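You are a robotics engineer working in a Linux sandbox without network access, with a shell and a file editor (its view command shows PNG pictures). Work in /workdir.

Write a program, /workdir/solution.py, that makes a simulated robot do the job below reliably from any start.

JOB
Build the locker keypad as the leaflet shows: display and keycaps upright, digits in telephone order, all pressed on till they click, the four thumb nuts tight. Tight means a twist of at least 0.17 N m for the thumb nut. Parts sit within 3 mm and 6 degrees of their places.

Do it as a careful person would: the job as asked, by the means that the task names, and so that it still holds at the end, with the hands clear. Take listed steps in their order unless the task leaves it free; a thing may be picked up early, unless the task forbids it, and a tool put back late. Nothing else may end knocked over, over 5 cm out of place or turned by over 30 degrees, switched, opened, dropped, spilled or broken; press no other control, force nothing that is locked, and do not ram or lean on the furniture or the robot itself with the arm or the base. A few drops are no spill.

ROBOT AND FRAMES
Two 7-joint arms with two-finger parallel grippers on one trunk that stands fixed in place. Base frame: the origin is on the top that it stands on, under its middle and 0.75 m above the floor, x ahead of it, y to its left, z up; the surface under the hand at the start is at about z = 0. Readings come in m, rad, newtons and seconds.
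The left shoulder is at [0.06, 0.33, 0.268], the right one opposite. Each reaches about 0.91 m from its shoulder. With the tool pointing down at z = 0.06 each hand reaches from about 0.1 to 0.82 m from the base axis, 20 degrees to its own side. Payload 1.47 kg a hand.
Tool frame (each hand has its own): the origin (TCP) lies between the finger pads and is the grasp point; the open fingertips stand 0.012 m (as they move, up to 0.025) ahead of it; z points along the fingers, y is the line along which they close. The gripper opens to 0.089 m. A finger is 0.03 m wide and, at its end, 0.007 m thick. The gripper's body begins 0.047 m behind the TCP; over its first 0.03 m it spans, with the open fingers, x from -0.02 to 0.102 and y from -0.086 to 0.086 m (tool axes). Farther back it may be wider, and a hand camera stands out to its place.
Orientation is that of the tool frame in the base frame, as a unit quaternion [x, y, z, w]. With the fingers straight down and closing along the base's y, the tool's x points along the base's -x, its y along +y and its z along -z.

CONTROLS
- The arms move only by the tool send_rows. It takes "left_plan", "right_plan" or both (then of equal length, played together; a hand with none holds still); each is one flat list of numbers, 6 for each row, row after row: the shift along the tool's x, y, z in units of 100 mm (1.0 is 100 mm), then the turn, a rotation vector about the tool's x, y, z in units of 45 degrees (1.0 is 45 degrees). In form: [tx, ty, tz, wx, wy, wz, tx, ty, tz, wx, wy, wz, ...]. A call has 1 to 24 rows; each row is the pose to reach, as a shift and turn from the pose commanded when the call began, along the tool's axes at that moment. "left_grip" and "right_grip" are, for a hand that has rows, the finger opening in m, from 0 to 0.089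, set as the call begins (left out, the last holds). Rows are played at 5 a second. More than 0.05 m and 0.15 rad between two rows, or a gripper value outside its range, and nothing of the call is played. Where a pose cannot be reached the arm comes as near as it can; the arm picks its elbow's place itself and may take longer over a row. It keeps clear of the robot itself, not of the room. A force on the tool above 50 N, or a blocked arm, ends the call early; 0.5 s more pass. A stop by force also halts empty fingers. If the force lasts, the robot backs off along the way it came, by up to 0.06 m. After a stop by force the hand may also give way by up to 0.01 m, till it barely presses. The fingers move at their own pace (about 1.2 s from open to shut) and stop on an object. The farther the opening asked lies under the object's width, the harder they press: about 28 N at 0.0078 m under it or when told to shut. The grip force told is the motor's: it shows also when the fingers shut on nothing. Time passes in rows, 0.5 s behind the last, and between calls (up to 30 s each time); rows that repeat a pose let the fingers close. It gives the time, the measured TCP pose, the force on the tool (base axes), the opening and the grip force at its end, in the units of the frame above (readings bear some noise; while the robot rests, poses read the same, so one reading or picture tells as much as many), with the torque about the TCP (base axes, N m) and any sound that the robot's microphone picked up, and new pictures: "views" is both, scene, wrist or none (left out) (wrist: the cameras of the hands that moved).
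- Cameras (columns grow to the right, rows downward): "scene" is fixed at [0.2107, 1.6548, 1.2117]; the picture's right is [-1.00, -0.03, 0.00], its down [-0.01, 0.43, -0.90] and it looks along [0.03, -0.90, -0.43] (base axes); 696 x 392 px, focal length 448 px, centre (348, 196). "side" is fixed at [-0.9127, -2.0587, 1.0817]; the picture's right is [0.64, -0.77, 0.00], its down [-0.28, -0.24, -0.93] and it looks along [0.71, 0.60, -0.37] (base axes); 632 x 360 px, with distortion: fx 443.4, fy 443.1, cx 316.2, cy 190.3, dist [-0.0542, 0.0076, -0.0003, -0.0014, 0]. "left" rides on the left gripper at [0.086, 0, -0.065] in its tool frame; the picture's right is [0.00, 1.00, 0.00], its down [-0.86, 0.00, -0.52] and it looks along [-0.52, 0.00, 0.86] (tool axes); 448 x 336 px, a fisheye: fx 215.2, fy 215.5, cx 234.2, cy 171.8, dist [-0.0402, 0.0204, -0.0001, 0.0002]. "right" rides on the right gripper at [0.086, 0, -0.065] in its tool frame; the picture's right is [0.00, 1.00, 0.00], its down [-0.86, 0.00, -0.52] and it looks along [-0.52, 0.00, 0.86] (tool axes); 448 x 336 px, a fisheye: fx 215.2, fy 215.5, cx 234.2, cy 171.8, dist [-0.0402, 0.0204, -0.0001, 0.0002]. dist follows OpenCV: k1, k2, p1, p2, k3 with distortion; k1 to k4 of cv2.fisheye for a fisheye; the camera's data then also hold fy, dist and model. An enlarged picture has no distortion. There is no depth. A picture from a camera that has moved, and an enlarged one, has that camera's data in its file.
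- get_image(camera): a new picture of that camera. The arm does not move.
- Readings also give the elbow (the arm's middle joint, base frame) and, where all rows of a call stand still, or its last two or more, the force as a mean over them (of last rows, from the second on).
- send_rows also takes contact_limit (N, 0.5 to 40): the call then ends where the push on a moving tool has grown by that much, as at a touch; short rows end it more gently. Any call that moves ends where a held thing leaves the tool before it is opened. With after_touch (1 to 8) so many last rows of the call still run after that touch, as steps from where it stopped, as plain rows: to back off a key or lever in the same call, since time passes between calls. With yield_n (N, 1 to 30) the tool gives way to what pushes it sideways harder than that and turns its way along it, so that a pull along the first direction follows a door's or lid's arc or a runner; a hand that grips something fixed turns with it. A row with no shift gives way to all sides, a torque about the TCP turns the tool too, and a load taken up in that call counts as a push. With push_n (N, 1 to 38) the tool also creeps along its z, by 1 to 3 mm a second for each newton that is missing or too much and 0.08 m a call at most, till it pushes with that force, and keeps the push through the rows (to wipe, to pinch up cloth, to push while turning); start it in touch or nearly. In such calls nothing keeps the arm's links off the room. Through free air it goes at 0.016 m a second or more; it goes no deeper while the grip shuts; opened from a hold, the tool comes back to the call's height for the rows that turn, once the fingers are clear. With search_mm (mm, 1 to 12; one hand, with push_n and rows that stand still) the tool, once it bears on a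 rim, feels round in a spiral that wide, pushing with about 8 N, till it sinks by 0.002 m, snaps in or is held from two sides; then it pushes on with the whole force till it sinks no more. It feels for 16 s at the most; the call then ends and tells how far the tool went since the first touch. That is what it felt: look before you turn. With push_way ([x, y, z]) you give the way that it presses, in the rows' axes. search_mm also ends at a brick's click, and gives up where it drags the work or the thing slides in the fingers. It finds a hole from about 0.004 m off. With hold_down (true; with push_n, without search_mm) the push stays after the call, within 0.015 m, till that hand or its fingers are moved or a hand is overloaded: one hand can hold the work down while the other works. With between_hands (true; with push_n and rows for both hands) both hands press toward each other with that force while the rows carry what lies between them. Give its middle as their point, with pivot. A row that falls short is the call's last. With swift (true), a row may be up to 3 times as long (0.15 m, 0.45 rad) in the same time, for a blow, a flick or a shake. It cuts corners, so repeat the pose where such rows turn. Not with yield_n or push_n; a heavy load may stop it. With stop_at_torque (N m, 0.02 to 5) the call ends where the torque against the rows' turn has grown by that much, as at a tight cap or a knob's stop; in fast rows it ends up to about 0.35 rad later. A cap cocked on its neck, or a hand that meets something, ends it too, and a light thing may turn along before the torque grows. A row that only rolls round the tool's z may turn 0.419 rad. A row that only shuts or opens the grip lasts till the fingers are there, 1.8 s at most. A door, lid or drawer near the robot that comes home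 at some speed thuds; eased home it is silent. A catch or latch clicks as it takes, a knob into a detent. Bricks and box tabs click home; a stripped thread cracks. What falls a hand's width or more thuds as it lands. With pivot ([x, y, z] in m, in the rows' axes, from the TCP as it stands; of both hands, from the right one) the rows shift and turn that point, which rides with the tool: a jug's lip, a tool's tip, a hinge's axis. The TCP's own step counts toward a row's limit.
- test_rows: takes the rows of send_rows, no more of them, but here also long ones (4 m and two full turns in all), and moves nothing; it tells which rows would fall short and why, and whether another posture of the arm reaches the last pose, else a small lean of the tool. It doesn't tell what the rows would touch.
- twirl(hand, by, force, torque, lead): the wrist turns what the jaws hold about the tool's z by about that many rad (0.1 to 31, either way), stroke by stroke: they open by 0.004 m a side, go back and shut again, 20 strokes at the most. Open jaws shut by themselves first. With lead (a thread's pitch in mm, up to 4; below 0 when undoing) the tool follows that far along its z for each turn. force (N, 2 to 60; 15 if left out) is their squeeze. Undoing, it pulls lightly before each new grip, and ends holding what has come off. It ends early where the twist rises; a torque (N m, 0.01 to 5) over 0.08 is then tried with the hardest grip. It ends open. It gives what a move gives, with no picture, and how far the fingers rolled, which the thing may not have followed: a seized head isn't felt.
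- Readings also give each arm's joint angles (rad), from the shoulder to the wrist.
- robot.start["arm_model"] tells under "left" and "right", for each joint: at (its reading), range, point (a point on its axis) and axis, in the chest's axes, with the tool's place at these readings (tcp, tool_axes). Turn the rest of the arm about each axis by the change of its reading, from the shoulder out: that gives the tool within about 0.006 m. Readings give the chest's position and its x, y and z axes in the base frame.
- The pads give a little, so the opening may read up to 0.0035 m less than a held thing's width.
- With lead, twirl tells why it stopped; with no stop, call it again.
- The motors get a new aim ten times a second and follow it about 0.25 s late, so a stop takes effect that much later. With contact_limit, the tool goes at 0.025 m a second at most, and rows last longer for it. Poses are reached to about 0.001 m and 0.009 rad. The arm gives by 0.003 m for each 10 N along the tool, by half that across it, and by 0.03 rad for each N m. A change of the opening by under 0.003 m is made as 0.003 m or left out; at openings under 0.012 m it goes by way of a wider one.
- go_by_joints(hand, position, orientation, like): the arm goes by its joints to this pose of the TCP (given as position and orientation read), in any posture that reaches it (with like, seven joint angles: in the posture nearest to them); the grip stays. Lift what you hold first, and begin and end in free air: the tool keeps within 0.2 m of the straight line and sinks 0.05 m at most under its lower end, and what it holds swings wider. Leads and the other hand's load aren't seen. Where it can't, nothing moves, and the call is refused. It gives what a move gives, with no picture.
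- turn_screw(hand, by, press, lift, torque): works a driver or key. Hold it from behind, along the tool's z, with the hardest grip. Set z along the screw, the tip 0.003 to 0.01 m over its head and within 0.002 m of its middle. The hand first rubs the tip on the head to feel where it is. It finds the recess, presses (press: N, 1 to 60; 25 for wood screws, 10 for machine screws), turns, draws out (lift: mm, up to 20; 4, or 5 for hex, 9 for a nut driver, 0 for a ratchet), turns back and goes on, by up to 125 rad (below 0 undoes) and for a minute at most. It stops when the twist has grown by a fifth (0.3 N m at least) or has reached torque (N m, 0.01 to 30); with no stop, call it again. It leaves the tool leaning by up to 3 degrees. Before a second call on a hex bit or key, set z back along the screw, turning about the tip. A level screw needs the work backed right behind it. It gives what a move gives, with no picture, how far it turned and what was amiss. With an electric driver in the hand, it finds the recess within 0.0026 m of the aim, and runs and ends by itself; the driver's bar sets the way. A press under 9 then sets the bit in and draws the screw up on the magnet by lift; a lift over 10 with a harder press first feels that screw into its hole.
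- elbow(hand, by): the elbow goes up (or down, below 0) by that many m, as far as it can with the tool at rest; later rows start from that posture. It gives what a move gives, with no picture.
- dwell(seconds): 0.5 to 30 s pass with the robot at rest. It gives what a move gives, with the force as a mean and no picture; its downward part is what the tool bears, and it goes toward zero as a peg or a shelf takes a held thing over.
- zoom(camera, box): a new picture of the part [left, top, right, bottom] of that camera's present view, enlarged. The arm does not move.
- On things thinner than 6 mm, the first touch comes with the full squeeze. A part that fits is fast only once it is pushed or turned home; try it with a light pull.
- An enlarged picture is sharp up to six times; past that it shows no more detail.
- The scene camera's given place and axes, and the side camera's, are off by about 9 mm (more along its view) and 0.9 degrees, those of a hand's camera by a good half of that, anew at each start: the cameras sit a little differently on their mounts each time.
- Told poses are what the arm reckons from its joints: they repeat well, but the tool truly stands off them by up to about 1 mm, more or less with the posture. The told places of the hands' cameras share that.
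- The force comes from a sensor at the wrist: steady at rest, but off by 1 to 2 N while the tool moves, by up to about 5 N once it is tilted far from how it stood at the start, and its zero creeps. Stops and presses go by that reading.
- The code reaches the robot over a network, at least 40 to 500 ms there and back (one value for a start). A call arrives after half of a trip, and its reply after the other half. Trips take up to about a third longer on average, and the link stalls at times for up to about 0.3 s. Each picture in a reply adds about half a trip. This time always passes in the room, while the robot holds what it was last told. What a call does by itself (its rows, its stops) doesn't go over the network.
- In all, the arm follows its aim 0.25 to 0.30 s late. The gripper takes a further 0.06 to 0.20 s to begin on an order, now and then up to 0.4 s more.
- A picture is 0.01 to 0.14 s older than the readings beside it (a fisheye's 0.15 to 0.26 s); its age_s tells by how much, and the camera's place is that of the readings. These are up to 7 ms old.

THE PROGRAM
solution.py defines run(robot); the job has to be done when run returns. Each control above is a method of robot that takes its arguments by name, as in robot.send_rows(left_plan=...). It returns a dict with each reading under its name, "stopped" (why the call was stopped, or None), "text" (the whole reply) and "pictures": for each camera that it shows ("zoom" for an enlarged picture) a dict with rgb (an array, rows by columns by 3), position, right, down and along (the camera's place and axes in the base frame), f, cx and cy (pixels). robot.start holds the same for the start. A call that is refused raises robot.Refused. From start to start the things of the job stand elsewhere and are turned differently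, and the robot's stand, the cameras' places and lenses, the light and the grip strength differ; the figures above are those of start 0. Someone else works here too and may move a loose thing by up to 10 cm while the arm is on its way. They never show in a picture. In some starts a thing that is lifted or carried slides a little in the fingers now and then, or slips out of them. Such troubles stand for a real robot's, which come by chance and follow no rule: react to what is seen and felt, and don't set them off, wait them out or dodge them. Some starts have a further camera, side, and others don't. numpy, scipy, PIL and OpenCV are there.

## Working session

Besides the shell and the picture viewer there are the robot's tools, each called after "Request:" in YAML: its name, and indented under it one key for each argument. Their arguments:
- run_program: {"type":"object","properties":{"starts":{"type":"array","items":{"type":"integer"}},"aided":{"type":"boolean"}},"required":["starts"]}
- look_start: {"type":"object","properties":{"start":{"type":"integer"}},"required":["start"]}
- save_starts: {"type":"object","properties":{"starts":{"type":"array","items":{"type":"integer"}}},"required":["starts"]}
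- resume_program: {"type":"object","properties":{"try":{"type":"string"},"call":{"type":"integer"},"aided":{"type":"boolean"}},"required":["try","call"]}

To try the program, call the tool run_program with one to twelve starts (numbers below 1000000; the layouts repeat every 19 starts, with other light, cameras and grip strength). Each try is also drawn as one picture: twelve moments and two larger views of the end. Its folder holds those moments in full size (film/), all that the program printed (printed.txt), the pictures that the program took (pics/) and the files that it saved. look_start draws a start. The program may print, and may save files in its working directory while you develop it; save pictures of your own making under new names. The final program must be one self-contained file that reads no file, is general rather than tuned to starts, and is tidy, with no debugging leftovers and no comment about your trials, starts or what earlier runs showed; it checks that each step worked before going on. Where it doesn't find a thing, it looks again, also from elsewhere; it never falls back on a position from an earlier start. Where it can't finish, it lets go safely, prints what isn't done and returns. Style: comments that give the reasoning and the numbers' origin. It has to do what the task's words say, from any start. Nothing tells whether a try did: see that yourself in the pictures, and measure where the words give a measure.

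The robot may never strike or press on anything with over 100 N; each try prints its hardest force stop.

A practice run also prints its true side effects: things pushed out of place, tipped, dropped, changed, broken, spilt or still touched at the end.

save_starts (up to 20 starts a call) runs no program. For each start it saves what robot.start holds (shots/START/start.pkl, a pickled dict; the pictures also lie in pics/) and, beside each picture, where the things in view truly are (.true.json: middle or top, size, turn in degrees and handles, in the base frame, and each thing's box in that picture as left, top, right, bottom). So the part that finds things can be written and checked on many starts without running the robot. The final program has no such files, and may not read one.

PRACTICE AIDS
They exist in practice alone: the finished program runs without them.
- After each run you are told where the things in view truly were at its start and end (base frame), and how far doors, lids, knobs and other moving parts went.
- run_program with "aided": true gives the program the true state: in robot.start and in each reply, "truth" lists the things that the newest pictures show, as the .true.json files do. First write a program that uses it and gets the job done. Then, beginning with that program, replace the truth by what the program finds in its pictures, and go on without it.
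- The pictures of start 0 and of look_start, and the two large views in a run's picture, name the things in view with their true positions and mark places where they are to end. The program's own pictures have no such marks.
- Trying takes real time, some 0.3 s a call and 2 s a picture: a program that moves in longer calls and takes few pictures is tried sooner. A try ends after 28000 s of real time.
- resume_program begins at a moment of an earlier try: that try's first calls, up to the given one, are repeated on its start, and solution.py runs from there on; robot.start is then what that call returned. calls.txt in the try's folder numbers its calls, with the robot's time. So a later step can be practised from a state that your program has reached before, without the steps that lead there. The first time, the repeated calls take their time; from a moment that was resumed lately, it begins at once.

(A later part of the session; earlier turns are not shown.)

```bash
cd /workdir; ls; wc -l src/*.py; ls runs | tail -15; for s in 63 74 68; do echo "=== $s"; grep -v '^roll' runs/037_start$s/log.txt | sed 's/np.float64//g' | cut -c1-220 | tail -60; done
```

```text
calL7.pkl
calR7.pkl
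e1.py
e2.py
e3.py
e4.py
exp.py
exp2.py
exp3.py
expdrop.py
g1.py
g2.py
g3.py
g4.py
g5.py
glyph_avg.pkl
glyph_poses.pkl
glyphs.pkl
lib.py
lib0.py
m.png
m1.png
m2.png
mk.sh
mont.py
nutsets.py
old
pics
runs
shots
solution.py
src
start0
sub.py
t1.py
t10.py
t11.py
t12.py
t13.py
t14.py
t15.py
t16.py
t17.py
t18.py
t19.py
t2.py
t20.py
t21.py
t22.py
t23.py
t24.py
t25.py
t26.py
t27.py
t28.py
t3.py
t30.py
t31.py
t32.py
t33.py
t34.py
t35.py
t36.py
t37.py
t4.py
t5.py
t6.py
t7.py
t8.py
t9.py
tr.py
tr2.py
undef.py
v
vis.py
zo.py
   147 src/a_base.py
   179 src/b_parts.py
   193 src/c_vision.py
   126 src/c_wprints.py
   202 src/d_arm.py
   168 src/d_map.py
   314 src/e_bench.py
   273 src/f_handling.py
   281 src/g_job.py
    16 src/x_data.py
    64 src/x_dbg.py
  1963 total
034_start9
035_start50
036_start1
037_start57
037_start60
037_start62
037_start63
037_start64
037_start65
037_start66
037_start67
037_start68
037_start70
037_start74
037_start75
=== 63
[197 409 852] find big keypad (360.83 -69.99 12.84 | yaw -0.10 lean 0.00 0.00) 0.5
[197 409 853] find big keypad (370.70 167.28 6.21 | yaw 0.11 lean -0.00 -0.00) 0.26
[197 409 854] find big keypad (266.00 -63.40 12.40 | yaw 179.77 lean -0.00 -0.00) 0.3
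[197 409 868] find big front plate (370.61 164.94 22.12 | yaw -0.05 lean -0.00 0.00) 0.81
[205 442 963] rummage (303.14 -0.77 72.96 | yaw -90.46 lean 24.98 1.16) 0.5817246326860147
[211 470 1003] rummage (433.00 -130.08 43.06 | yaw -178.65 lean -14.43 -13.27) 0.6594876022274461
[219 500 1056] rummage (433.00 -130.08 43.06 | yaw -178.65 lean -14.43 -13.27) 0.6594876022274461
[225 527 1116] rummage (433.00 -130.08 43.06 | yaw -178.65 lean -14.43 -13.27) 0.6594876022274461
[225 527 1116] survey (201.22 -70.54 11.99 | yaw -0.04 lean 0.01 0.00) [('f', [371.0, 165.0]), ('k', [549.0, -531.0]), ('k', [189.0, -357.0]), ('k', [231.0, -474.0]), ('k', [185.0, -484.0]), ('k', [195.0, -258.0]), ('k',
[225 527 1116] ===== display right (433.00 -130.08 43.06 | yaw -178.65 lean -14.43 -13.27)
[233 563 1144] examine display (429.75 -129.58 45.69 | yaw 179.79 lean -11.65 1.55) 0.63 2
[233 563 1144]    read display 0.26 (429.75 -129.58 45.69 | yaw -0.21 lean -11.65 1.55)
[233 563 1144]    again display 0.38 0.74 (426.03 -130.77 44.25 | yaw -0.48 lean -14.66 0.18)
[236 567 1148] examine display (429.17 -130.09 40.03 | yaw -178.60 lean -14.09 -15.13) 0.5 3
[236 567 1149]    read display 0.44 (429.17 -130.09 40.03 | yaw 1.40 lean -14.09 -15.13)
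[236 567 1149]    again display 0.48 0.67 (429.77 -130.17 40.00 | yaw 1.66 lean -13.48 -17.26)
[239 573 1153] examine display (429.56 -129.96 41.26 | yaw -178.14 lean -13.90 -18.83) 0.42 4
[239 573 1154] TROUBLE the display is not where it was 
Looking anew, as the display is not where it was.
[257 597 1183] find big keypad (359.70 -68.88 14.56 | yaw -0.32 lean 0.01 0.00) 0.46
[257 597 1184] find big keypad (370.88 166.12 9.40 | yaw 0.24 lean -0.00 -0.00) 0.25
[257 597 1184] find big keypad (265.83 -64.03 13.28 | yaw -179.94 lean -0.00 -0.00) 0.36
[257 597 1201] find big front plate (370.42 164.95 21.75 | yaw -0.10 lean -0.00 0.00) 0.83
[265 630 1268] rummage (303.21 -0.12 71.80 | yaw 89.61 lean 15.07 1.91) 0.6332219127718924
[271 656 1317] rummage (432.67 -130.02 42.52 | yaw -179.19 lean -14.47 -12.78) 0.6713078281052061
[279 686 1374] rummage (432.67 -130.02 42.52 | yaw -179.19 lean -14.47 -12.78) 0.6713078281052061
[285 718 1428] rummage (432.67 -130.02 42.52 | yaw -179.19 lean -14.47 -12.78) 0.6713078281052061
[285 718 1428] survey (201.22 -70.54 11.99 | yaw -0.04 lean 0.01 0.00) [('f', [370.0, 165.0]), ('k', [551.0, -531.0]), ('k', [229.0, -474.0]), ('k', [185.0, -484.0]), ('k', [277.0, -504.0]), ('k', [189.0, -354.0]), ('k',
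[285 718 1428] ===== display right (432.67 -130.02 42.52 | yaw -179.19 lean -14.47 -12.78)
[293 751 1470] examine display (429.67 -129.23 45.00 | yaw 179.33 lean -15.43 1.70) 0.68 2
[293 751 1470]    read display 0.28 (429.67 -129.23 45.00 | yaw -0.67 lean -15.43 1.70)
[293 751 1471]    again display 0.39 0.79 (425.82 -129.96 44.43 | yaw -0.44 lean -14.32 0.17)
[293 751 1472] grips [(2.8), (3.1), (3.7), (4.1), (5.4), (6.4), (9.2), (10.0)]
[295 756 1477] grip (425.82 -130.40 66.94 | yaw -90.45 lean 165.68 -1.29) lean 14 hold (6.0 0.0 21.7 | p 0.0 r 0.0) 0.0556 strain 0
[296 756 1480] last look (429.42 -129.18 42.84 | yaw -0.74 lean -14.39 2.57) 0.99
[299 764 1489] gripped 0.0405 [-0.11  0.12 -0.01]
[301 766 1497] hold (5.9 0.0 21.7 | p 0.0 r 0.0) -> (5.6 -2.3 22.9 | p 0.4 r -2.1) 0.98
[301 766 1497]    in hand display 0.42
[303 772 1506] set down (447.38 -265.48 44.91 | yaw 0.00 lean -0.00 0.00) lean 0 part (451.07 -260.73 22.01 | yaw -60.07 lean -1.97 -0.70) drop 0
[313 787 1532] examine display (451.15 -261.28 18.37 | yaw 120.18 lean -0.14 0.20) 0.83 2
[313 787 1532]    read display 0.54 (451.15 -261.28 18.37 | yaw -59.82 lean -0.14 0.20)
[313 787 1532]    again display 0.54 0.94 (451.22 -261.23 18.59 | yaw -59.81 lean -0.08 0.22)
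[313 787 1534] grips [(1.1), (2.1), (2.9), (3.1), (4.0), (4.1), (7.8), (9.5)]
[315 792 1539] grip (451.30 -261.18 43.29 | yaw -149.81 lean 90.41 -155.39) lean 0 hold (0.0 0.0 24.7 | p 0.0 r 0.0) 0.0564 strain 0
[316 792 1541] last look (451.23 -261.27 18.63 | yaw -59.80 lean -0.09 0.23) 1.0
[319 800 1548] gripped 0.0399 [0.11 0.66 0.27]
[321 802 1554] hold (0.1 0.0 25.0 | p 0.0 r 0.0) -> (0.1 -1.4 31.6 | p -4.7 r -0.2) 1.0
[321 802 1554]    in hand display 0.69
[323 805 1558] set down (451.64 -261.97 56.36 | yaw 0.00 lean -0.00 0.00) lean 0 part (451.07 -260.73 24.72 | yaw -59.98 lean 2.22 -4.15) drop 0
[333 821 1580] examine display (451.05 -260.79 18.43 | yaw 120.16 lean -0.10 0.29) 0.82 2
[333 821 1580]    read display 0.55 (451.05 -260.79 18.43 | yaw -59.84 lean -0.10 0.29)
[333 821 1580]    again display 0.55 0.99 (451.11 -260.73 18.70 | yaw -59.84 lean 0.02 0.28)
[333 821 1581] grips [(1.1), (2.1), (2.8), (3.1), (4.1), (4.1), (7.8), (9.4)]
[335 826 1587] grip (451.20 -260.68 43.40 | yaw -149.84 lean 90.32 -155.43) lean 0 hold (0.0 0.0 24.7 | p 0.0 r 0.0) 0.0559 strain 0
[336 826 1588] last look (451.05 -260.76 18.70 | yaw -59.83 lean -0.06 0.24) 0.99
[339 834 1596] gripped 0.0399 [-0.39 -0.48  0.51]
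[340 836 1599] TROUBLE the right arm was stopped in row 5 (right hand): the held thing left the tool; the commanded pose is now the measured one 
Looking anew, as the right arm was stopped in row 5 (right hand): the held thing left the tool; the commanded pose is now the measured one.
[348 848 1614]    elbow
[348 850 1614] END 2 334.766150934
=== 74
[101 194 500] grip (423.29 543.11 40.04 | yaw 108.22 lean 160.30 52.77) lean 11 hold (0.0 0.0 21.7 | p 0.0 r 0.0) 0.0566 strain 0
[102 194 503] last look (424.69 539.13 18.73 | yaw -161.36 lean -11.89 0.33) 1.0
[105 200 509] gripped 0.041 [ 0.18  0.52 -0.3 ]
[107 203 516] hold (0.2 0.0 21.4 | p 0.0 r 0.0) -> (0.3 0.4 21.3 | p 0.0 r -3.2) 0.99
[107 203 516]    in hand display 0.71
[110 211 531] DROP d (463.95 130.10 84.62 | yaw -0.07 lean -0.14 -0.00)
[112 214 534] TROUBLE dropped on purpose 
Looking anew, as dropped on purpose.
[118 222 546]    elbow
[122 231 557]    elbow
[125 235 561]    elbow
[134 246 577]    elbow
[142 254 597] find big keypad (362.88 79.91 12.37 | yaw -0.04 lean 0.00 -0.00) 0.64
[142 254 598] find big keypad (370.56 315.55 8.90 | yaw 0.21 lean -0.00 -0.00) 0.25
[142 254 598] find big keypad (267.24 79.83 12.42 | yaw 179.98 lean -0.00 -0.00) 0.42
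[142 254 606] find big front plate (369.75 314.76 22.28 | yaw 0.11 lean -0.00 0.00) 0.77
[148 279 707] rummage (360.82 146.42 46.46 | yaw 89.56 lean -53.63 -0.39) 0.5763224503807634
[154 307 764] rummage (403.68 145.58 46.04 | yaw 88.90 lean -51.02 -0.19) 0.5812943536114977
[160 335 828] rummage (403.68 145.58 46.04 | yaw 88.90 lean -51.02 -0.19) 0.5812943536114977
[166 363 903] rummage (389.94 390.11 47.32 | yaw 103.72 lean -56.32 0.10) 0.7069380543940585
[166 363 903] survey (201.04 79.19 11.99 | yaw 0.07 lean 0.00 -0.00) [('f', [370.0, 315.0]), ('k', [173.0, -197.0]), ('k', [181.0, -75.0]), ('k', [185.0, -145.0]), ('k', [188.0, -259.0]), ('k', [190.0, -311.0]), ('k', [5
[166 363 903] ===== display left (389.94 390.11 47.32 | yaw 103.72 lean -56.32 0.10)
[172 388 924] examine display (391.36 385.98 32.12 | yaw -89.99 lean 1.66 -1.11) 0.28 2
[175 392 929] examine display (399.37 386.09 32.04 | yaw -90.06 lean 2.15 -0.67) 0.27 3
[175 392 929] TROUBLE the display is not where it was 
Looking anew, as the display is not where it was.
[180 398 934]    elbow
[189 408 945]    elbow
[197 416 960] find big keypad (362.47 79.66 12.50 | yaw 0.17 lean -0.00 -0.00) 0.66
[197 416 961] find big keypad (370.66 316.83 6.02 | yaw 0.16 lean 0.00 -0.00) 0.26
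[197 416 961] find big keypad (267.22 79.43 12.98 | yaw -179.90 lean -0.00 -0.00) 0.41
[197 416 967] find big front plate (369.85 314.84 22.32 | yaw 0.10 lean -0.00 -0.00) 0.75
[203 441 1019] rummage (358.59 146.14 47.04 | yaw 89.27 lean -53.54 -0.42) 0.5578962422349532
[209 466 1079] rummage (398.96 145.29 46.04 | yaw 89.72 lean -50.89 -0.10) 0.5759741612100099
[215 497 1129] rummage (236.33 227.14 48.14 | yaw -13.24 lean 0.13 -56.07) 0.6266011194743988
[221 524 1187] rummage (236.33 227.14 48.14 | yaw -13.24 lean 0.13 -56.07) 0.6266011194743988
[221 524 1187] survey (201.04 79.19 11.99 | yaw 0.07 lean 0.00 -0.00) [('f', [370.0, 315.0]), ('k', [173.0, -195.0]), ('k', [189.0, -259.0]), ('k', [183.0, -75.0]), ('k', [185.0, -146.0]), ('k', [190.0, -311.0]), ('k', [
[221 524 1187] ===== display left (236.33 227.14 48.14 | yaw -13.24 lean 0.13 -56.07)
[227 549 1213]    elbow
[228 551 1215] examine display (244.77 216.56 59.54 | yaw 89.92 lean 5.49 0.30) 0.22 2
[231 555 1222] examine display (239.82 244.54 30.45 | yaw -89.93 lean 60.01 -0.33) 0.23 3
[231 555 1222] TROUBLE the display is not where it was 
Looking anew, as the display is not where it was.
[236 562 1230]    elbow
[245 572 1246]    elbow
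[253 580 1263] find big keypad (362.49 79.61 12.67 | yaw 0.01 lean -0.00 0.00) 0.63
[253 580 1264] find big keypad (370.81 312.99 8.45 | yaw 0.20 lean 0.00 -0.00) 0.27
[253 580 1264] find big keypad (266.85 79.58 12.92 | yaw 179.99 lean -0.00 0.00) 0.4
[253 580 1271] find big front plate (369.71 314.38 21.95 | yaw 0.10 lean -0.00 -0.00) 0.77
[259 606 1330] rummage (255.17 146.99 45.26 | yaw -92.56 lean -52.97 -0.35) 0.5636113431097995
[265 635 1379] rummage (255.17 146.99 45.26 | yaw -92.56 lean -52.97 -0.35) 0.5636113431097995
[271 663 1434] rummage (264.81 245.56 77.61 | yaw -24.79 lean 0.23 -51.29) 0.5988298011451835
[277 689 1481] rummage (264.81 245.56 77.61 | yaw -24.79 lean 0.23 -51.29) 0.5988298011451835
[277 689 1481] survey (201.04 79.19 11.99 | yaw 0.07 lean 0.00 -0.00) [('f', [370.0, 314.0]), ('k', [173.0, -195.0]), ('k', [183.0, -75.0]), ('k', [183.0, -145.0]), ('k', [188.0, -259.0]), ('k', [190.0, -311.0]), ('k', [
[277 689 1481] ===== display left (264.81 245.56 77.61 | yaw -24.79 lean 0.23 -51.29)
[283 711 1508] examine display (263.22 242.39 100.21 | yaw -0.51 lean 1.50 -10.44) 0.21 2
[286 716 1514] examine display (260.66 244.62 94.76 | yaw 179.62 lean 1.40 -0.68) 0.19 3
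[286 716 1514] TROUBLE the display is not where it was 
Looking anew, as the display is not where it was.
[288 720 1518] END 2 372.517141448
=== 68
[241 440 995]    rel (-3.53 -1.20 1.11 | yaw 0.07 lean 0.52 0.85) [-0.8, 0.8, -1.4] 0
[249 449 1007] keypad (363.75 80.81 12.12 | yaw -0.45 lean -0.00 0.00) 0.86
[249 449 1007] seated (-3.57 -1.12 29.06 | yaw 0.01 lean -0.14 -0.08) 0.98
[249 449 1007] TROUBLE the front plate does not lie in its place 
Looking anew, as the front plate does not lie in its place.
[269 470 1036] find big keypad (358.61 79.24 12.80 | yaw -0.82 lean -0.00 -0.00) 0.39
[269 470 1036] find big keypad (264.43 80.50 11.76 | yaw 179.45 lean -0.00 0.00) 0.25
[269 470 1037] find big keypad (444.79 81.05 13.10 | yaw 2.19 lean 0.00 0.00) 0.21
[269 470 1048] find big front plate (438.78 -306.68 23.12 | yaw -170.02 lean 0.00 -0.00) 0.07
[269 470 1048] find big front plate (325.09 -228.17 22.46 | yaw -154.63 lean -0.00 0.00) 0.04
[269 470 1048] find big front plate (118.37 -186.66 22.89 | yaw 89.97 lean 0.00 -0.00) 0.11
[269 470 1049] find big front plate (359.38 78.70 39.40 | yaw -0.54 lean -1.14 -0.12) 0.68
[269 470 1050] find big front plate (359.70 79.22 40.68 | yaw -0.93 lean -0.85 0.30) 0.65
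[269 470 1050] find big front plate (359.56 79.36 41.14 | yaw -0.43 lean -2.23 0.05) 0.58
[269 470 1051] find big front plate (359.36 78.41 40.42 | yaw -0.49 lean -0.24 -0.14) 0.62
[269 470 1052] find big front plate (359.50 78.65 39.55 | yaw -0.46 lean -0.82 -0.04) 0.68
[269 470 1052] find big front plate (359.37 78.39 39.58 | yaw -1.20 lean 1.76 0.14) 0.57
[269 470 1053] find big front plate (359.36 78.60 39.78 | yaw -0.57 lean -0.84 -0.22) 0.69
[269 470 1053] find big front plate (359.69 78.78 38.88 | yaw -0.52 lean -0.23 -0.33) 0.67
[269 470 1054] find big front plate (359.94 78.84 39.30 | yaw -0.62 lean -0.65 0.28) 0.64
[269 470 1054] find big front plate (359.47 78.64 39.16 | yaw -0.92 lean -1.72 -0.39) 0.61
[269 470 1054] find big front plate (359.37 78.70 39.47 | yaw -0.52 lean -1.43 -0.08) 0.68
[269 470 1055] find big front plate (359.35 78.53 39.39 | yaw -0.84 lean 1.51 -0.16) 0.59
[269 470 1055] find big front plate (359.53 78.06 41.63 | yaw -0.14 lean 1.43 0.79) 0.55
[269 470 1055] find big front plate (359.75 78.96 40.09 | yaw -0.77 lean -1.24 0.48) 0.66
[269 470 1056] find big front plate (359.44 78.72 39.57 | yaw -0.58 lean -1.36 0.05) 0.68
[269 470 1056] find big front plate (359.68 78.71 39.13 | yaw -0.55 lean 0.59 -0.54) 0.67
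[269 470 1057] find big front plate (359.44 77.99 41.77 | yaw -0.29 lean 0.91 0.29) 0.54
[269 470 1057] find big front plate (359.35 78.70 39.22 | yaw -0.55 lean -1.26 0.00) 0.68
[269 470 1057] find big front plate (359.34 77.43 41.51 | yaw -1.57 lean 1.35 -0.40) 0.51
[269 470 1058] find big front plate (359.56 78.81 39.82 | yaw -0.78 lean -1.02 0.13) 0.68
[269 470 1058] find big front plate (359.30 78.57 39.71 | yaw -0.59 lean -1.33 -0.17) 0.69
[269 470 1059] find big front plate (359.32 78.72 39.19 | yaw -0.45 lean -1.41 0.14) 0.68
[269 470 1059] find big front plate (359.22 78.76 37.49 | yaw -0.33 lean 0.31 1.99) 0.55
[269 470 1059] find big front plate (359.77 78.62 39.28 | yaw -0.40 lean 0.85 -0.09) 0.63
[269 470 1060] find big front plate (359.59 78.52 39.36 | yaw -1.61 lean -2.14 -0.57) 0.54
[269 470 1060] find big front plate (359.41 78.54 40.01 | yaw -0.18 lean -0.92 0.55) 0.59
[269 470 1060] find big front plate (359.62 79.24 39.90 | yaw -0.83 lean -1.43 0.30) 0.65
[269 470 1061] find big front plate (359.46 78.73 39.21 | yaw -0.55 lean -0.69 -0.30) 0.68
[269 470 1061] find big front plate (359.44 78.67 39.36 | yaw -0.54 lean -0.96 -0.15) 0.68
[269 470 1062] find big front plate (359.34 78.17 40.80 | yaw -1.08 lean 1.34 -0.61) 0.57
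[269 470 1079] survey (201.09 80.23 11.99 | yaw 0.05 lean 0.03 0.00) [('f', [360.0, 79.0]), ('k', [184.0, -208.0]), ('k', [163.0, -64.0]), ('k', [318.0, -390.0]), ('k', [500.0, -366.0]), ('k', [511.0, -177.0]), ('k', [40
[269 470 1079] ===== front plate left (359.50 78.66 40.21 | yaw -0.45 lean -0.26 0.04)
[275 504 1107] big (360.31 79.52 40.69 | yaw -0.44 lean 0.06 -0.02) 0.98
[275 504 1107] grips [(0.6), (1.0), (1.1), (1.4)]
[277 508 1109] grip (359.65 -4.23 68.47 | yaw -0.44 lean 1.39 179.97) lean 0 hold (0.0 83.8 27.8 | p 0.0 r 0.0) 0.0181 strain 0
[278 508 1111] last look (360.25 79.56 40.78 | yaw -0.44 lean 0.03 -0.03) 0.87
[281 514 1115] gripped 0.0029 [-0.39  0.23 -0.41]
[283 516 1120] hold (-0.4 83.8 27.4 | p 0.0 r 0.0) -> (0.7 84.5 29.3 | p -0.1 r 1.1) 0.93
[286 519 1124] hold (0.7 84.5 29.3 | p -0.1 r 1.1) -> (0.2 84.3 29.2 | p -0.1 r 1.2) 0.94
[287 519 1126] keypad (360.91 80.27 12.01 | yaw -0.66 lean -0.00 0.00) 0.87
[289 524 1132]    rel (0.22 0.06 18.61 | yaw -0.04 lean -0.03 0.09) [0.0, 0.4, -4.0] 0
[290 526 1135]    rel (-0.20 0.35 13.21 | yaw 0.08 lean -0.03 -0.03) [-0.7, 0.5, -4.1] 0
[291 535 1152]    rel (-2.89 -0.29 -0.13 | yaw 0.42 lean -0.26 -0.26) [-1.6, 1.9, 3.0] 0
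[291 535 1152]    rel (-2.89 -0.29 -0.13 | yaw 0.42 lean -0.26 -0.26) [-1.6, 1.9, 3.0] 0
[299 544 1164] keypad (361.76 80.17 12.19 | yaw -0.41 lean -0.00 -0.00) 0.89
[299 544 1164] seated (-2.96 -0.24 29.10 | yaw 0.02 lean -0.10 -0.08) 0.99
[299 544 1165] TROUBLE the front plate does not lie in its place 
Looking anew, as the front plate does not lie in its place.
[301 548 1169] END 3 158.837546397
```

```bash
cd /workdir; cat src/g_job.py
```

```text
# ---------------------------------------------------------------- fitting the parts

# Per part: how far above its seat it first meets something if it is off its place, how far above
# it it rests at most once it has slid on (mm), and the force that pushes it home (N). Cap and
# display click at about 12 and 18 N; a nut stands on the thread's start.
Fit = collections.namedtuple("Fit", "entry slid force")
FITS = {BOARD: Fit(14, 2.5, 0), DISPLAY: Fit(9, 3, 22), PLATE: Fit(15, 3, 0), NUT: Fit(12.5, 9, 0), CAP: Fit(7, 2.5, 17)}


class Fitting(Handling):
    """Puts parts on their seats and makes them fast."""

    def install(self, arm, part):
        """Takes a loose part to its seat and lets it go there. While the grip, or the arm, does
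        not suit the seat, the part is set down in a better way and taken anew."""
        for _ in range(7):
            views = self.examine(self.use(arm), part)
            self.assign(arm, part)
            self.pick(arm, part, views)
            if self.insert(arm):
                self.fitted.append(part)
                arm.release(GRIPS[part.shape].release * MM)
                return
            self.set_down(arm)
            arm = part.fitter
        raise Trouble(f"the {part.shape.name} could not be gripped so that it fits")

    def aim(self, arm):
        """Holds the part above its seat, a big one a little aside so that the housing shows,
        and measures both the seat and the part in the hand with the same camera."""
        part, big = arm.held, arm.held.shape in BIG
        tool, seat = self.on_seat(part, arm.hold), self.seat(part).p
        aside = unit((seat - tool.apply(CAMERA.p)) * [1, 1, 0]) * 0.05 * big
        self.reach(arm, [Aim(tool.shifted(aside + (0.05 if big else 0.036) * Z), [tool])], f"the {part.shape.name}'s seat")
        self.see_hold(arm)
        held = part.shape.placed(arm.pose @ arm.hold)
        below = np.r_[arm.pose.apply(CAMERA.p)[:2], seat[2]]
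        views = [arm.look((seat + self.fitted[0].pose.p + 2 * below) / 4, 0.14)]
        if not big:
            views.append(arm.look((3 * seat + below) / 4, 0.06))
        self.find_keypad(views, held)
        if part.shape in (CAP, DISPLAY):
            # The board has a millimetre of play in the housing.
            board = self.has(BOARD)
            blockers = held + [solid for other in self.fitted if other is not board for solid in other.solids()]
            freedom = ON_A_SURFACE * [0.15, 0.15, 0.2, 0.2, 0.2, 0.05]
            pose, share = fit(BOARD, board.pose, views[1:], (4, 3, 2), freedom, blockers=blockers)
            log('   board', ps(board.pose.inverse() @ pose), round(share, 2))
            if share > 0.5:
                board.pose = pose

    def insert(self, arm):
        """Brings the held part home; gives False if it is not, or no longer, held fit for that."""
        part = arm.held
        for _ in range(3):
            if self.price_of_fitting(arm, part, arm.hold) < np.inf:
                self.aim(arm)
            if self.price_of_fitting(arm, part, arm.hold) == np.inf:
                return False
            slid_on = self.lower(arm)
            if slid_on and self.push_home(arm):
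                seat = self.on_seat(part, arm.hold) @ arm.hold
                part.pose = Pose((*(arm.pose @ arm.hold).p[:2], seat.p[2]), seat.R)
                self.check_grip(arm, part.shape)
                return True
            log('AGAIN')
            arm.play(arm.route([arm.pose.shifted(0.035 * Z)], 0.005))
            if slid_on:  # no click: it sits askew between the pads and bears on one edge
                return False
        raise Trouble(f"the {part.shape.name} would not go home")

    def slid_on(self, arm):
        """Whether the held part is down on its seat, by the hand's height."""
        part = arm.held
        log('   rel', ps((self.on_seat(part, arm.hold) @ arm.hold).inverse() @ arm.pose @ arm.hold), arm.read('wrist_force'), arm.snaps)
        return (arm.pose @ arm.hold).p[2] - self.seat(part).p[2] < FITS[part.shape].slid * MM

    def lower(self, arm):
        """Lowers the part onto its seat, and feels round for the seat if it stops short."""
        tool, entry = self.on_seat(arm.held, arm.hold), FITS[arm.held.shape].entry
        arm.snaps = 0
        arm.move(Pose((*tool.p[:2], arm.pose.p[2]), tool.R), tool.shifted((entry + 10) * MM * Z), stride=0.015)
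        arm.settle(tool.shifted((entry + 4) * MM * Z))
        self.slid_on(arm)
        arm.feel(arm.pose.shifted(-(entry + 8) * MM * Z), 5, 1.2 * MM)
        if not self.slid_on(arm):
            arm.play([arm.pose] * 3, push_n=8, search_mm=3)
        if not self.slid_on(arm):
            self.see_hold(arm)  # it may have slid down in the fingers, and be on after all
        return self.slid_on(arm)

    def push_home(self, arm):
        """Presses a cap or the display down till it clicks. Sent straight down, the arm's springs
        would also push outward with 0.45 of the force, so it is sent that much toward its column."""
        force, way = FITS[arm.held.shape].force, unit(-Z - 0.45 * unit(arm.to_wrist(arm.pose)))
        for push in (force, force + 8) if force else ():
            arm.play([arm.pose] * 8, push_n=push, push_way=[float(v) for v in arm.pose.R.T @ way])
            self.slid_on(arm)
            if arm.snaps:
                return True
        return not force

    def check_seat(self, part):
        """Measures how the board or the plate lies in the housing."""
        views = self.two_views(part.fitter, part.pose.p, 0.19, 0.28)
        self.find_keypad(views)
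        housing = self.fitted[0]
        if part.shape is BOARD:
            housing.pose = fit(HOUSING, housing.pose, views, (4, 2, 1.5), ON_A_SURFACE, blockers=part.solids())[0]
        part.pose, share = locate(part.shape, part.pose, views, ANYHOW * 0.4, blockers=housing.solids())
        distance, angle = gap(part.pose, self.seat(part))
        log('seated', ps(housing.pose.inverse() @ part.pose), round(share, 2)); note(views, part.shape, part.pose, 'seated')
        if share < 0.5 or distance > 3 * MM or angle > 2 * DEG:
            raise Trouble(f"the {part.shape.name} does not lie in its place")

    @staticmethod
    def roll(nut, yaw, grip, **options):
        """Sets the grip, waits three rows for the fingers, and rolls the hand to a yaw within the
        nut's free swing, by up to 23 degrees a row. Gives the angle rolled and whether it was stopped."""
        arm, middle = nut.fitter, nut.swing.mean()

        def to_go():
            return middle + wrap(lean_and_yaw(arm.pose.R)[1] - middle) - yaw

        angle = to_go()
        count = int(abs(angle) / (23 * DEG)) + 1
        rows = [float(v) for k in range(-2, count + 1) for v in (0, 0, 0, 0, 0, angle * max(k, 0) / count / (45 * DEG))]
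        reply = arm.call("send_rows", **{f"{arm.name}_plan": rows, f"{arm.name}_grip": grip}, **options)
        st(arm, reply, 'roll')
        return angle - to_go(), bool(reply["stopped"])

    def straddle(self, nut):
        """Sets the open fingers round a nut on its stud, at the beginning of a swing that the arm can follow."""
        arm = self.use(nut.fitter)
        if np.linalg.norm(arm.pose.p - nut.pose.p) > 0.04:
            self.reach(arm, [Aim(Pose(nut.pose.p + 0.06 * Z, down(nut.swing[1])), grip=0.036)], "a thumb nut")
            self.find_keypad([arm.look(self.fitted[0].pose.p / 3 + nut.pose.p * 2 / 3, 0.14)])
            arm.settle(Pose(nut.pose.p + 0.045 * Z, down(nut.swing[1])))
            if arm.feel(arm.pose.shifted(-0.025 * Z), 4, 3 * MM)["stopped"]:
                raise Trouble("a finger met something on its way to a thumb nut")
        # The fingertips end 5 mm above the plate, level with the underside of a tight nut's disc.
        place = nut.pose.p + 0.0195 * Z
        arm.settle(Pose(place, down(nut.swing[1])))
        while np.ptp(nut.swing) > 90 * DEG and not arm.reaches([Pose(place, down(yaw)) for yaw in np.linspace(*nut.swing[::-1], 4)]):
            nut.swing[0] += 30 * DEG

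    def tighten(self, nut):
        """Runs the nut down in long strokes (some 38 rad for 5 mm of thread), then tightens it
        with the hardest grip to 0.25 N m, half as much again as it needs."""
        self.straddle(nut)
        arm, (low, high) = nut.fitter, nut.swing
        for _ in range(int(70 / (high - low)) + 1):
            angle, stopped = self.roll(nut, low, 0.02, stop_at_torque=0.1)
            nut.turned += angle
            if arm.opening < 0.0215:
                break
            if stopped:
                self.roll(nut, nut.swing.mean(), 0.034)
                reply = arm.call("twirl", hand=arm.name, by=1.5, force=30, torque=0.25, lead=0.8)
                st(arm, reply, 'twirl'); log('turned', nut.turned)
                if "torque" in str(reply["stopped"]):
                    if nut.turned > 15:
                        return
                    # Tight so soon, it is cocked on the thread: it is turned back for a new start.
                    self.roll(nut, low, 0.034)
                    nut.turned += self.roll(nut, high, 0.017)[0]
            self.roll(nut, high, 0.034)
        self.fitted.remove(nut)
        raise Trouble("a thumb nut does not run down its stud")


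# ---------------------------------------------------------------- the job

# The leaflet's steps after the first, which is to lay the housing down.
STEPS = [(BOARD, 1), (DISPLAY, 1), (PLATE, 1), (NUT, 4), (CAP, 12)]
TRIES = 7  # for one part


class Job(Fitting):
    """Works through the leaflet, and begins anew from a fresh look whenever a step fails."""

    def __init__(self, robot):
        super().__init__(robot)
        self.mishaps = (Trouble, robot.Refused, ValueError)  # numpy raises ValueError where a fit has no solution
        self.stale, self.tried = True, []

    def to_do(self):
        """The steps that are left: (shape, how many)."""
        left = [(shape, count - sum(part.done for part in self.fitted if part.shape is shape)) for shape, count in STEPS]
        return [step for step in left if step[1]]

    def choose(self, shape):
        """The next part and the arm to take it. One that has fallen on a big one is in the way and
        comes first, then those in the open. One that gave trouble comes last, and for a change to the other arm."""
        def tries(part):
            return sum(np.linalg.norm((part.pose.p - place)[:2]) < 0.02 for place in self.tried)

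        parts = [part for part in self.loose if part.shape is shape]
        if not parts:
            raise Trouble(f"no loose {shape.name} is to be seen")
        part = min(parts, key=lambda part: (tries(part), -part.floor, abs(part.pose.p[0] - 0.36)))
        near, far = sorted(self.arms, key=lambda arm: np.linalg.norm(part.pose.p - arm.shoulder))
        arm = far if tries(part) % 3 == 2 and far.strain(Pose(part.pose.p, FINGERS_DOWN)) < OUT_OF_REACH else near
        self.tried.append(part.pose.p)
        log('=====', shape.name, arm.name, ps(part.pose))
        return arm, part

    def advance(self, shape, count):
        """Gets one more of the count parts of this shape done."""
        if self.stale:
            self.recover()
            self.survey()
            if shape not in BIG and sum(part.shape is shape for part in self.loose + self.fitted if not part.done) < count:
                self.rummage(shape)
            log('survey', ps(self.mat), [(p.shape.name[0], (p.pose.p[:2] * 1000).round().tolist()) for p in self.loose + self.fitted[:1]])
            self.stale = False
        if self.fitted[-1].done:
            self.install(*self.choose(shape))
        part = self.fitted[-1]
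        if shape is NUT:
            self.tighten(part)
        part.fitter.withdraw()
        if shape in BIG:
            self.check_seat(part)
        part.done = True

    def recover(self):
        """Brings the hands clear and empty, wherever a mishap has left them."""
        if self.fitted and self.fitted[-1].shape in BIG and not self.fitted[-1].done:
            part = self.fitted.pop()
            self.fallen[part.shape] = part.pose
        for arm in self.arms:
            if arm.held:
                arm.grip(0)
            if arm.held and arm.opening < 1.5 * MM:
                self.fallen[arm.held.shape] = arm.pose @ arm.hold
                arm.release(0.02)
            if arm.pose.p[2] < 0.13:
                if not arm.held:
                    arm.grip(min(arm.opening + 6 * MM, 0.088))
                    arm.withdraw()
                arm.play(arm.route([Pose((*arm.pose.p[:2], 0.15), arm.pose.R)], 0.012))
            arm.raise_elbow()
            if arm.held:
                self.set_down(arm)

    def build(self):
        failures = 0
        while self.to_do() and failures < TRIES:
            try:
                self.advance(*self.to_do()[0])
                failures = 0
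                checkpoint(self)
            except self.mishaps as mishap:
                log("TROUBLE", mishap, __import__('traceback').format_exc() if isinstance(mishap, ValueError) else '')
                print(f"Looking anew, as {mishap}.")
                self.stale, failures = True, failures + 1

    def stand_clear(self):
        """Leaves the hands empty and away from the keypad, whatever came before."""
        if self.stale:
            with contextlib.suppress(*self.mishaps):
                self.recover()
        for arm in self.arms:
            with contextlib.suppress(*self.mishaps):
                if arm.held:
                    arm.feel(Pose((*arm.pose.p[:2], 0), arm.pose.R), 3, 4 * MM)
                    arm.release(arm.opening + 8 * MM)
                    arm.withdraw()
                if self.mat:
                    self.park(arm)


def run(robot):
    job = Job(robot)
    job.build()
    job.stand_clear()
    undone = ", ".join(f"{count} x {shape.name}" for shape, count in job.to_do())
    print(f"Not fitted or not made fast: {undone}." if undone else "The keypad is built.")
```

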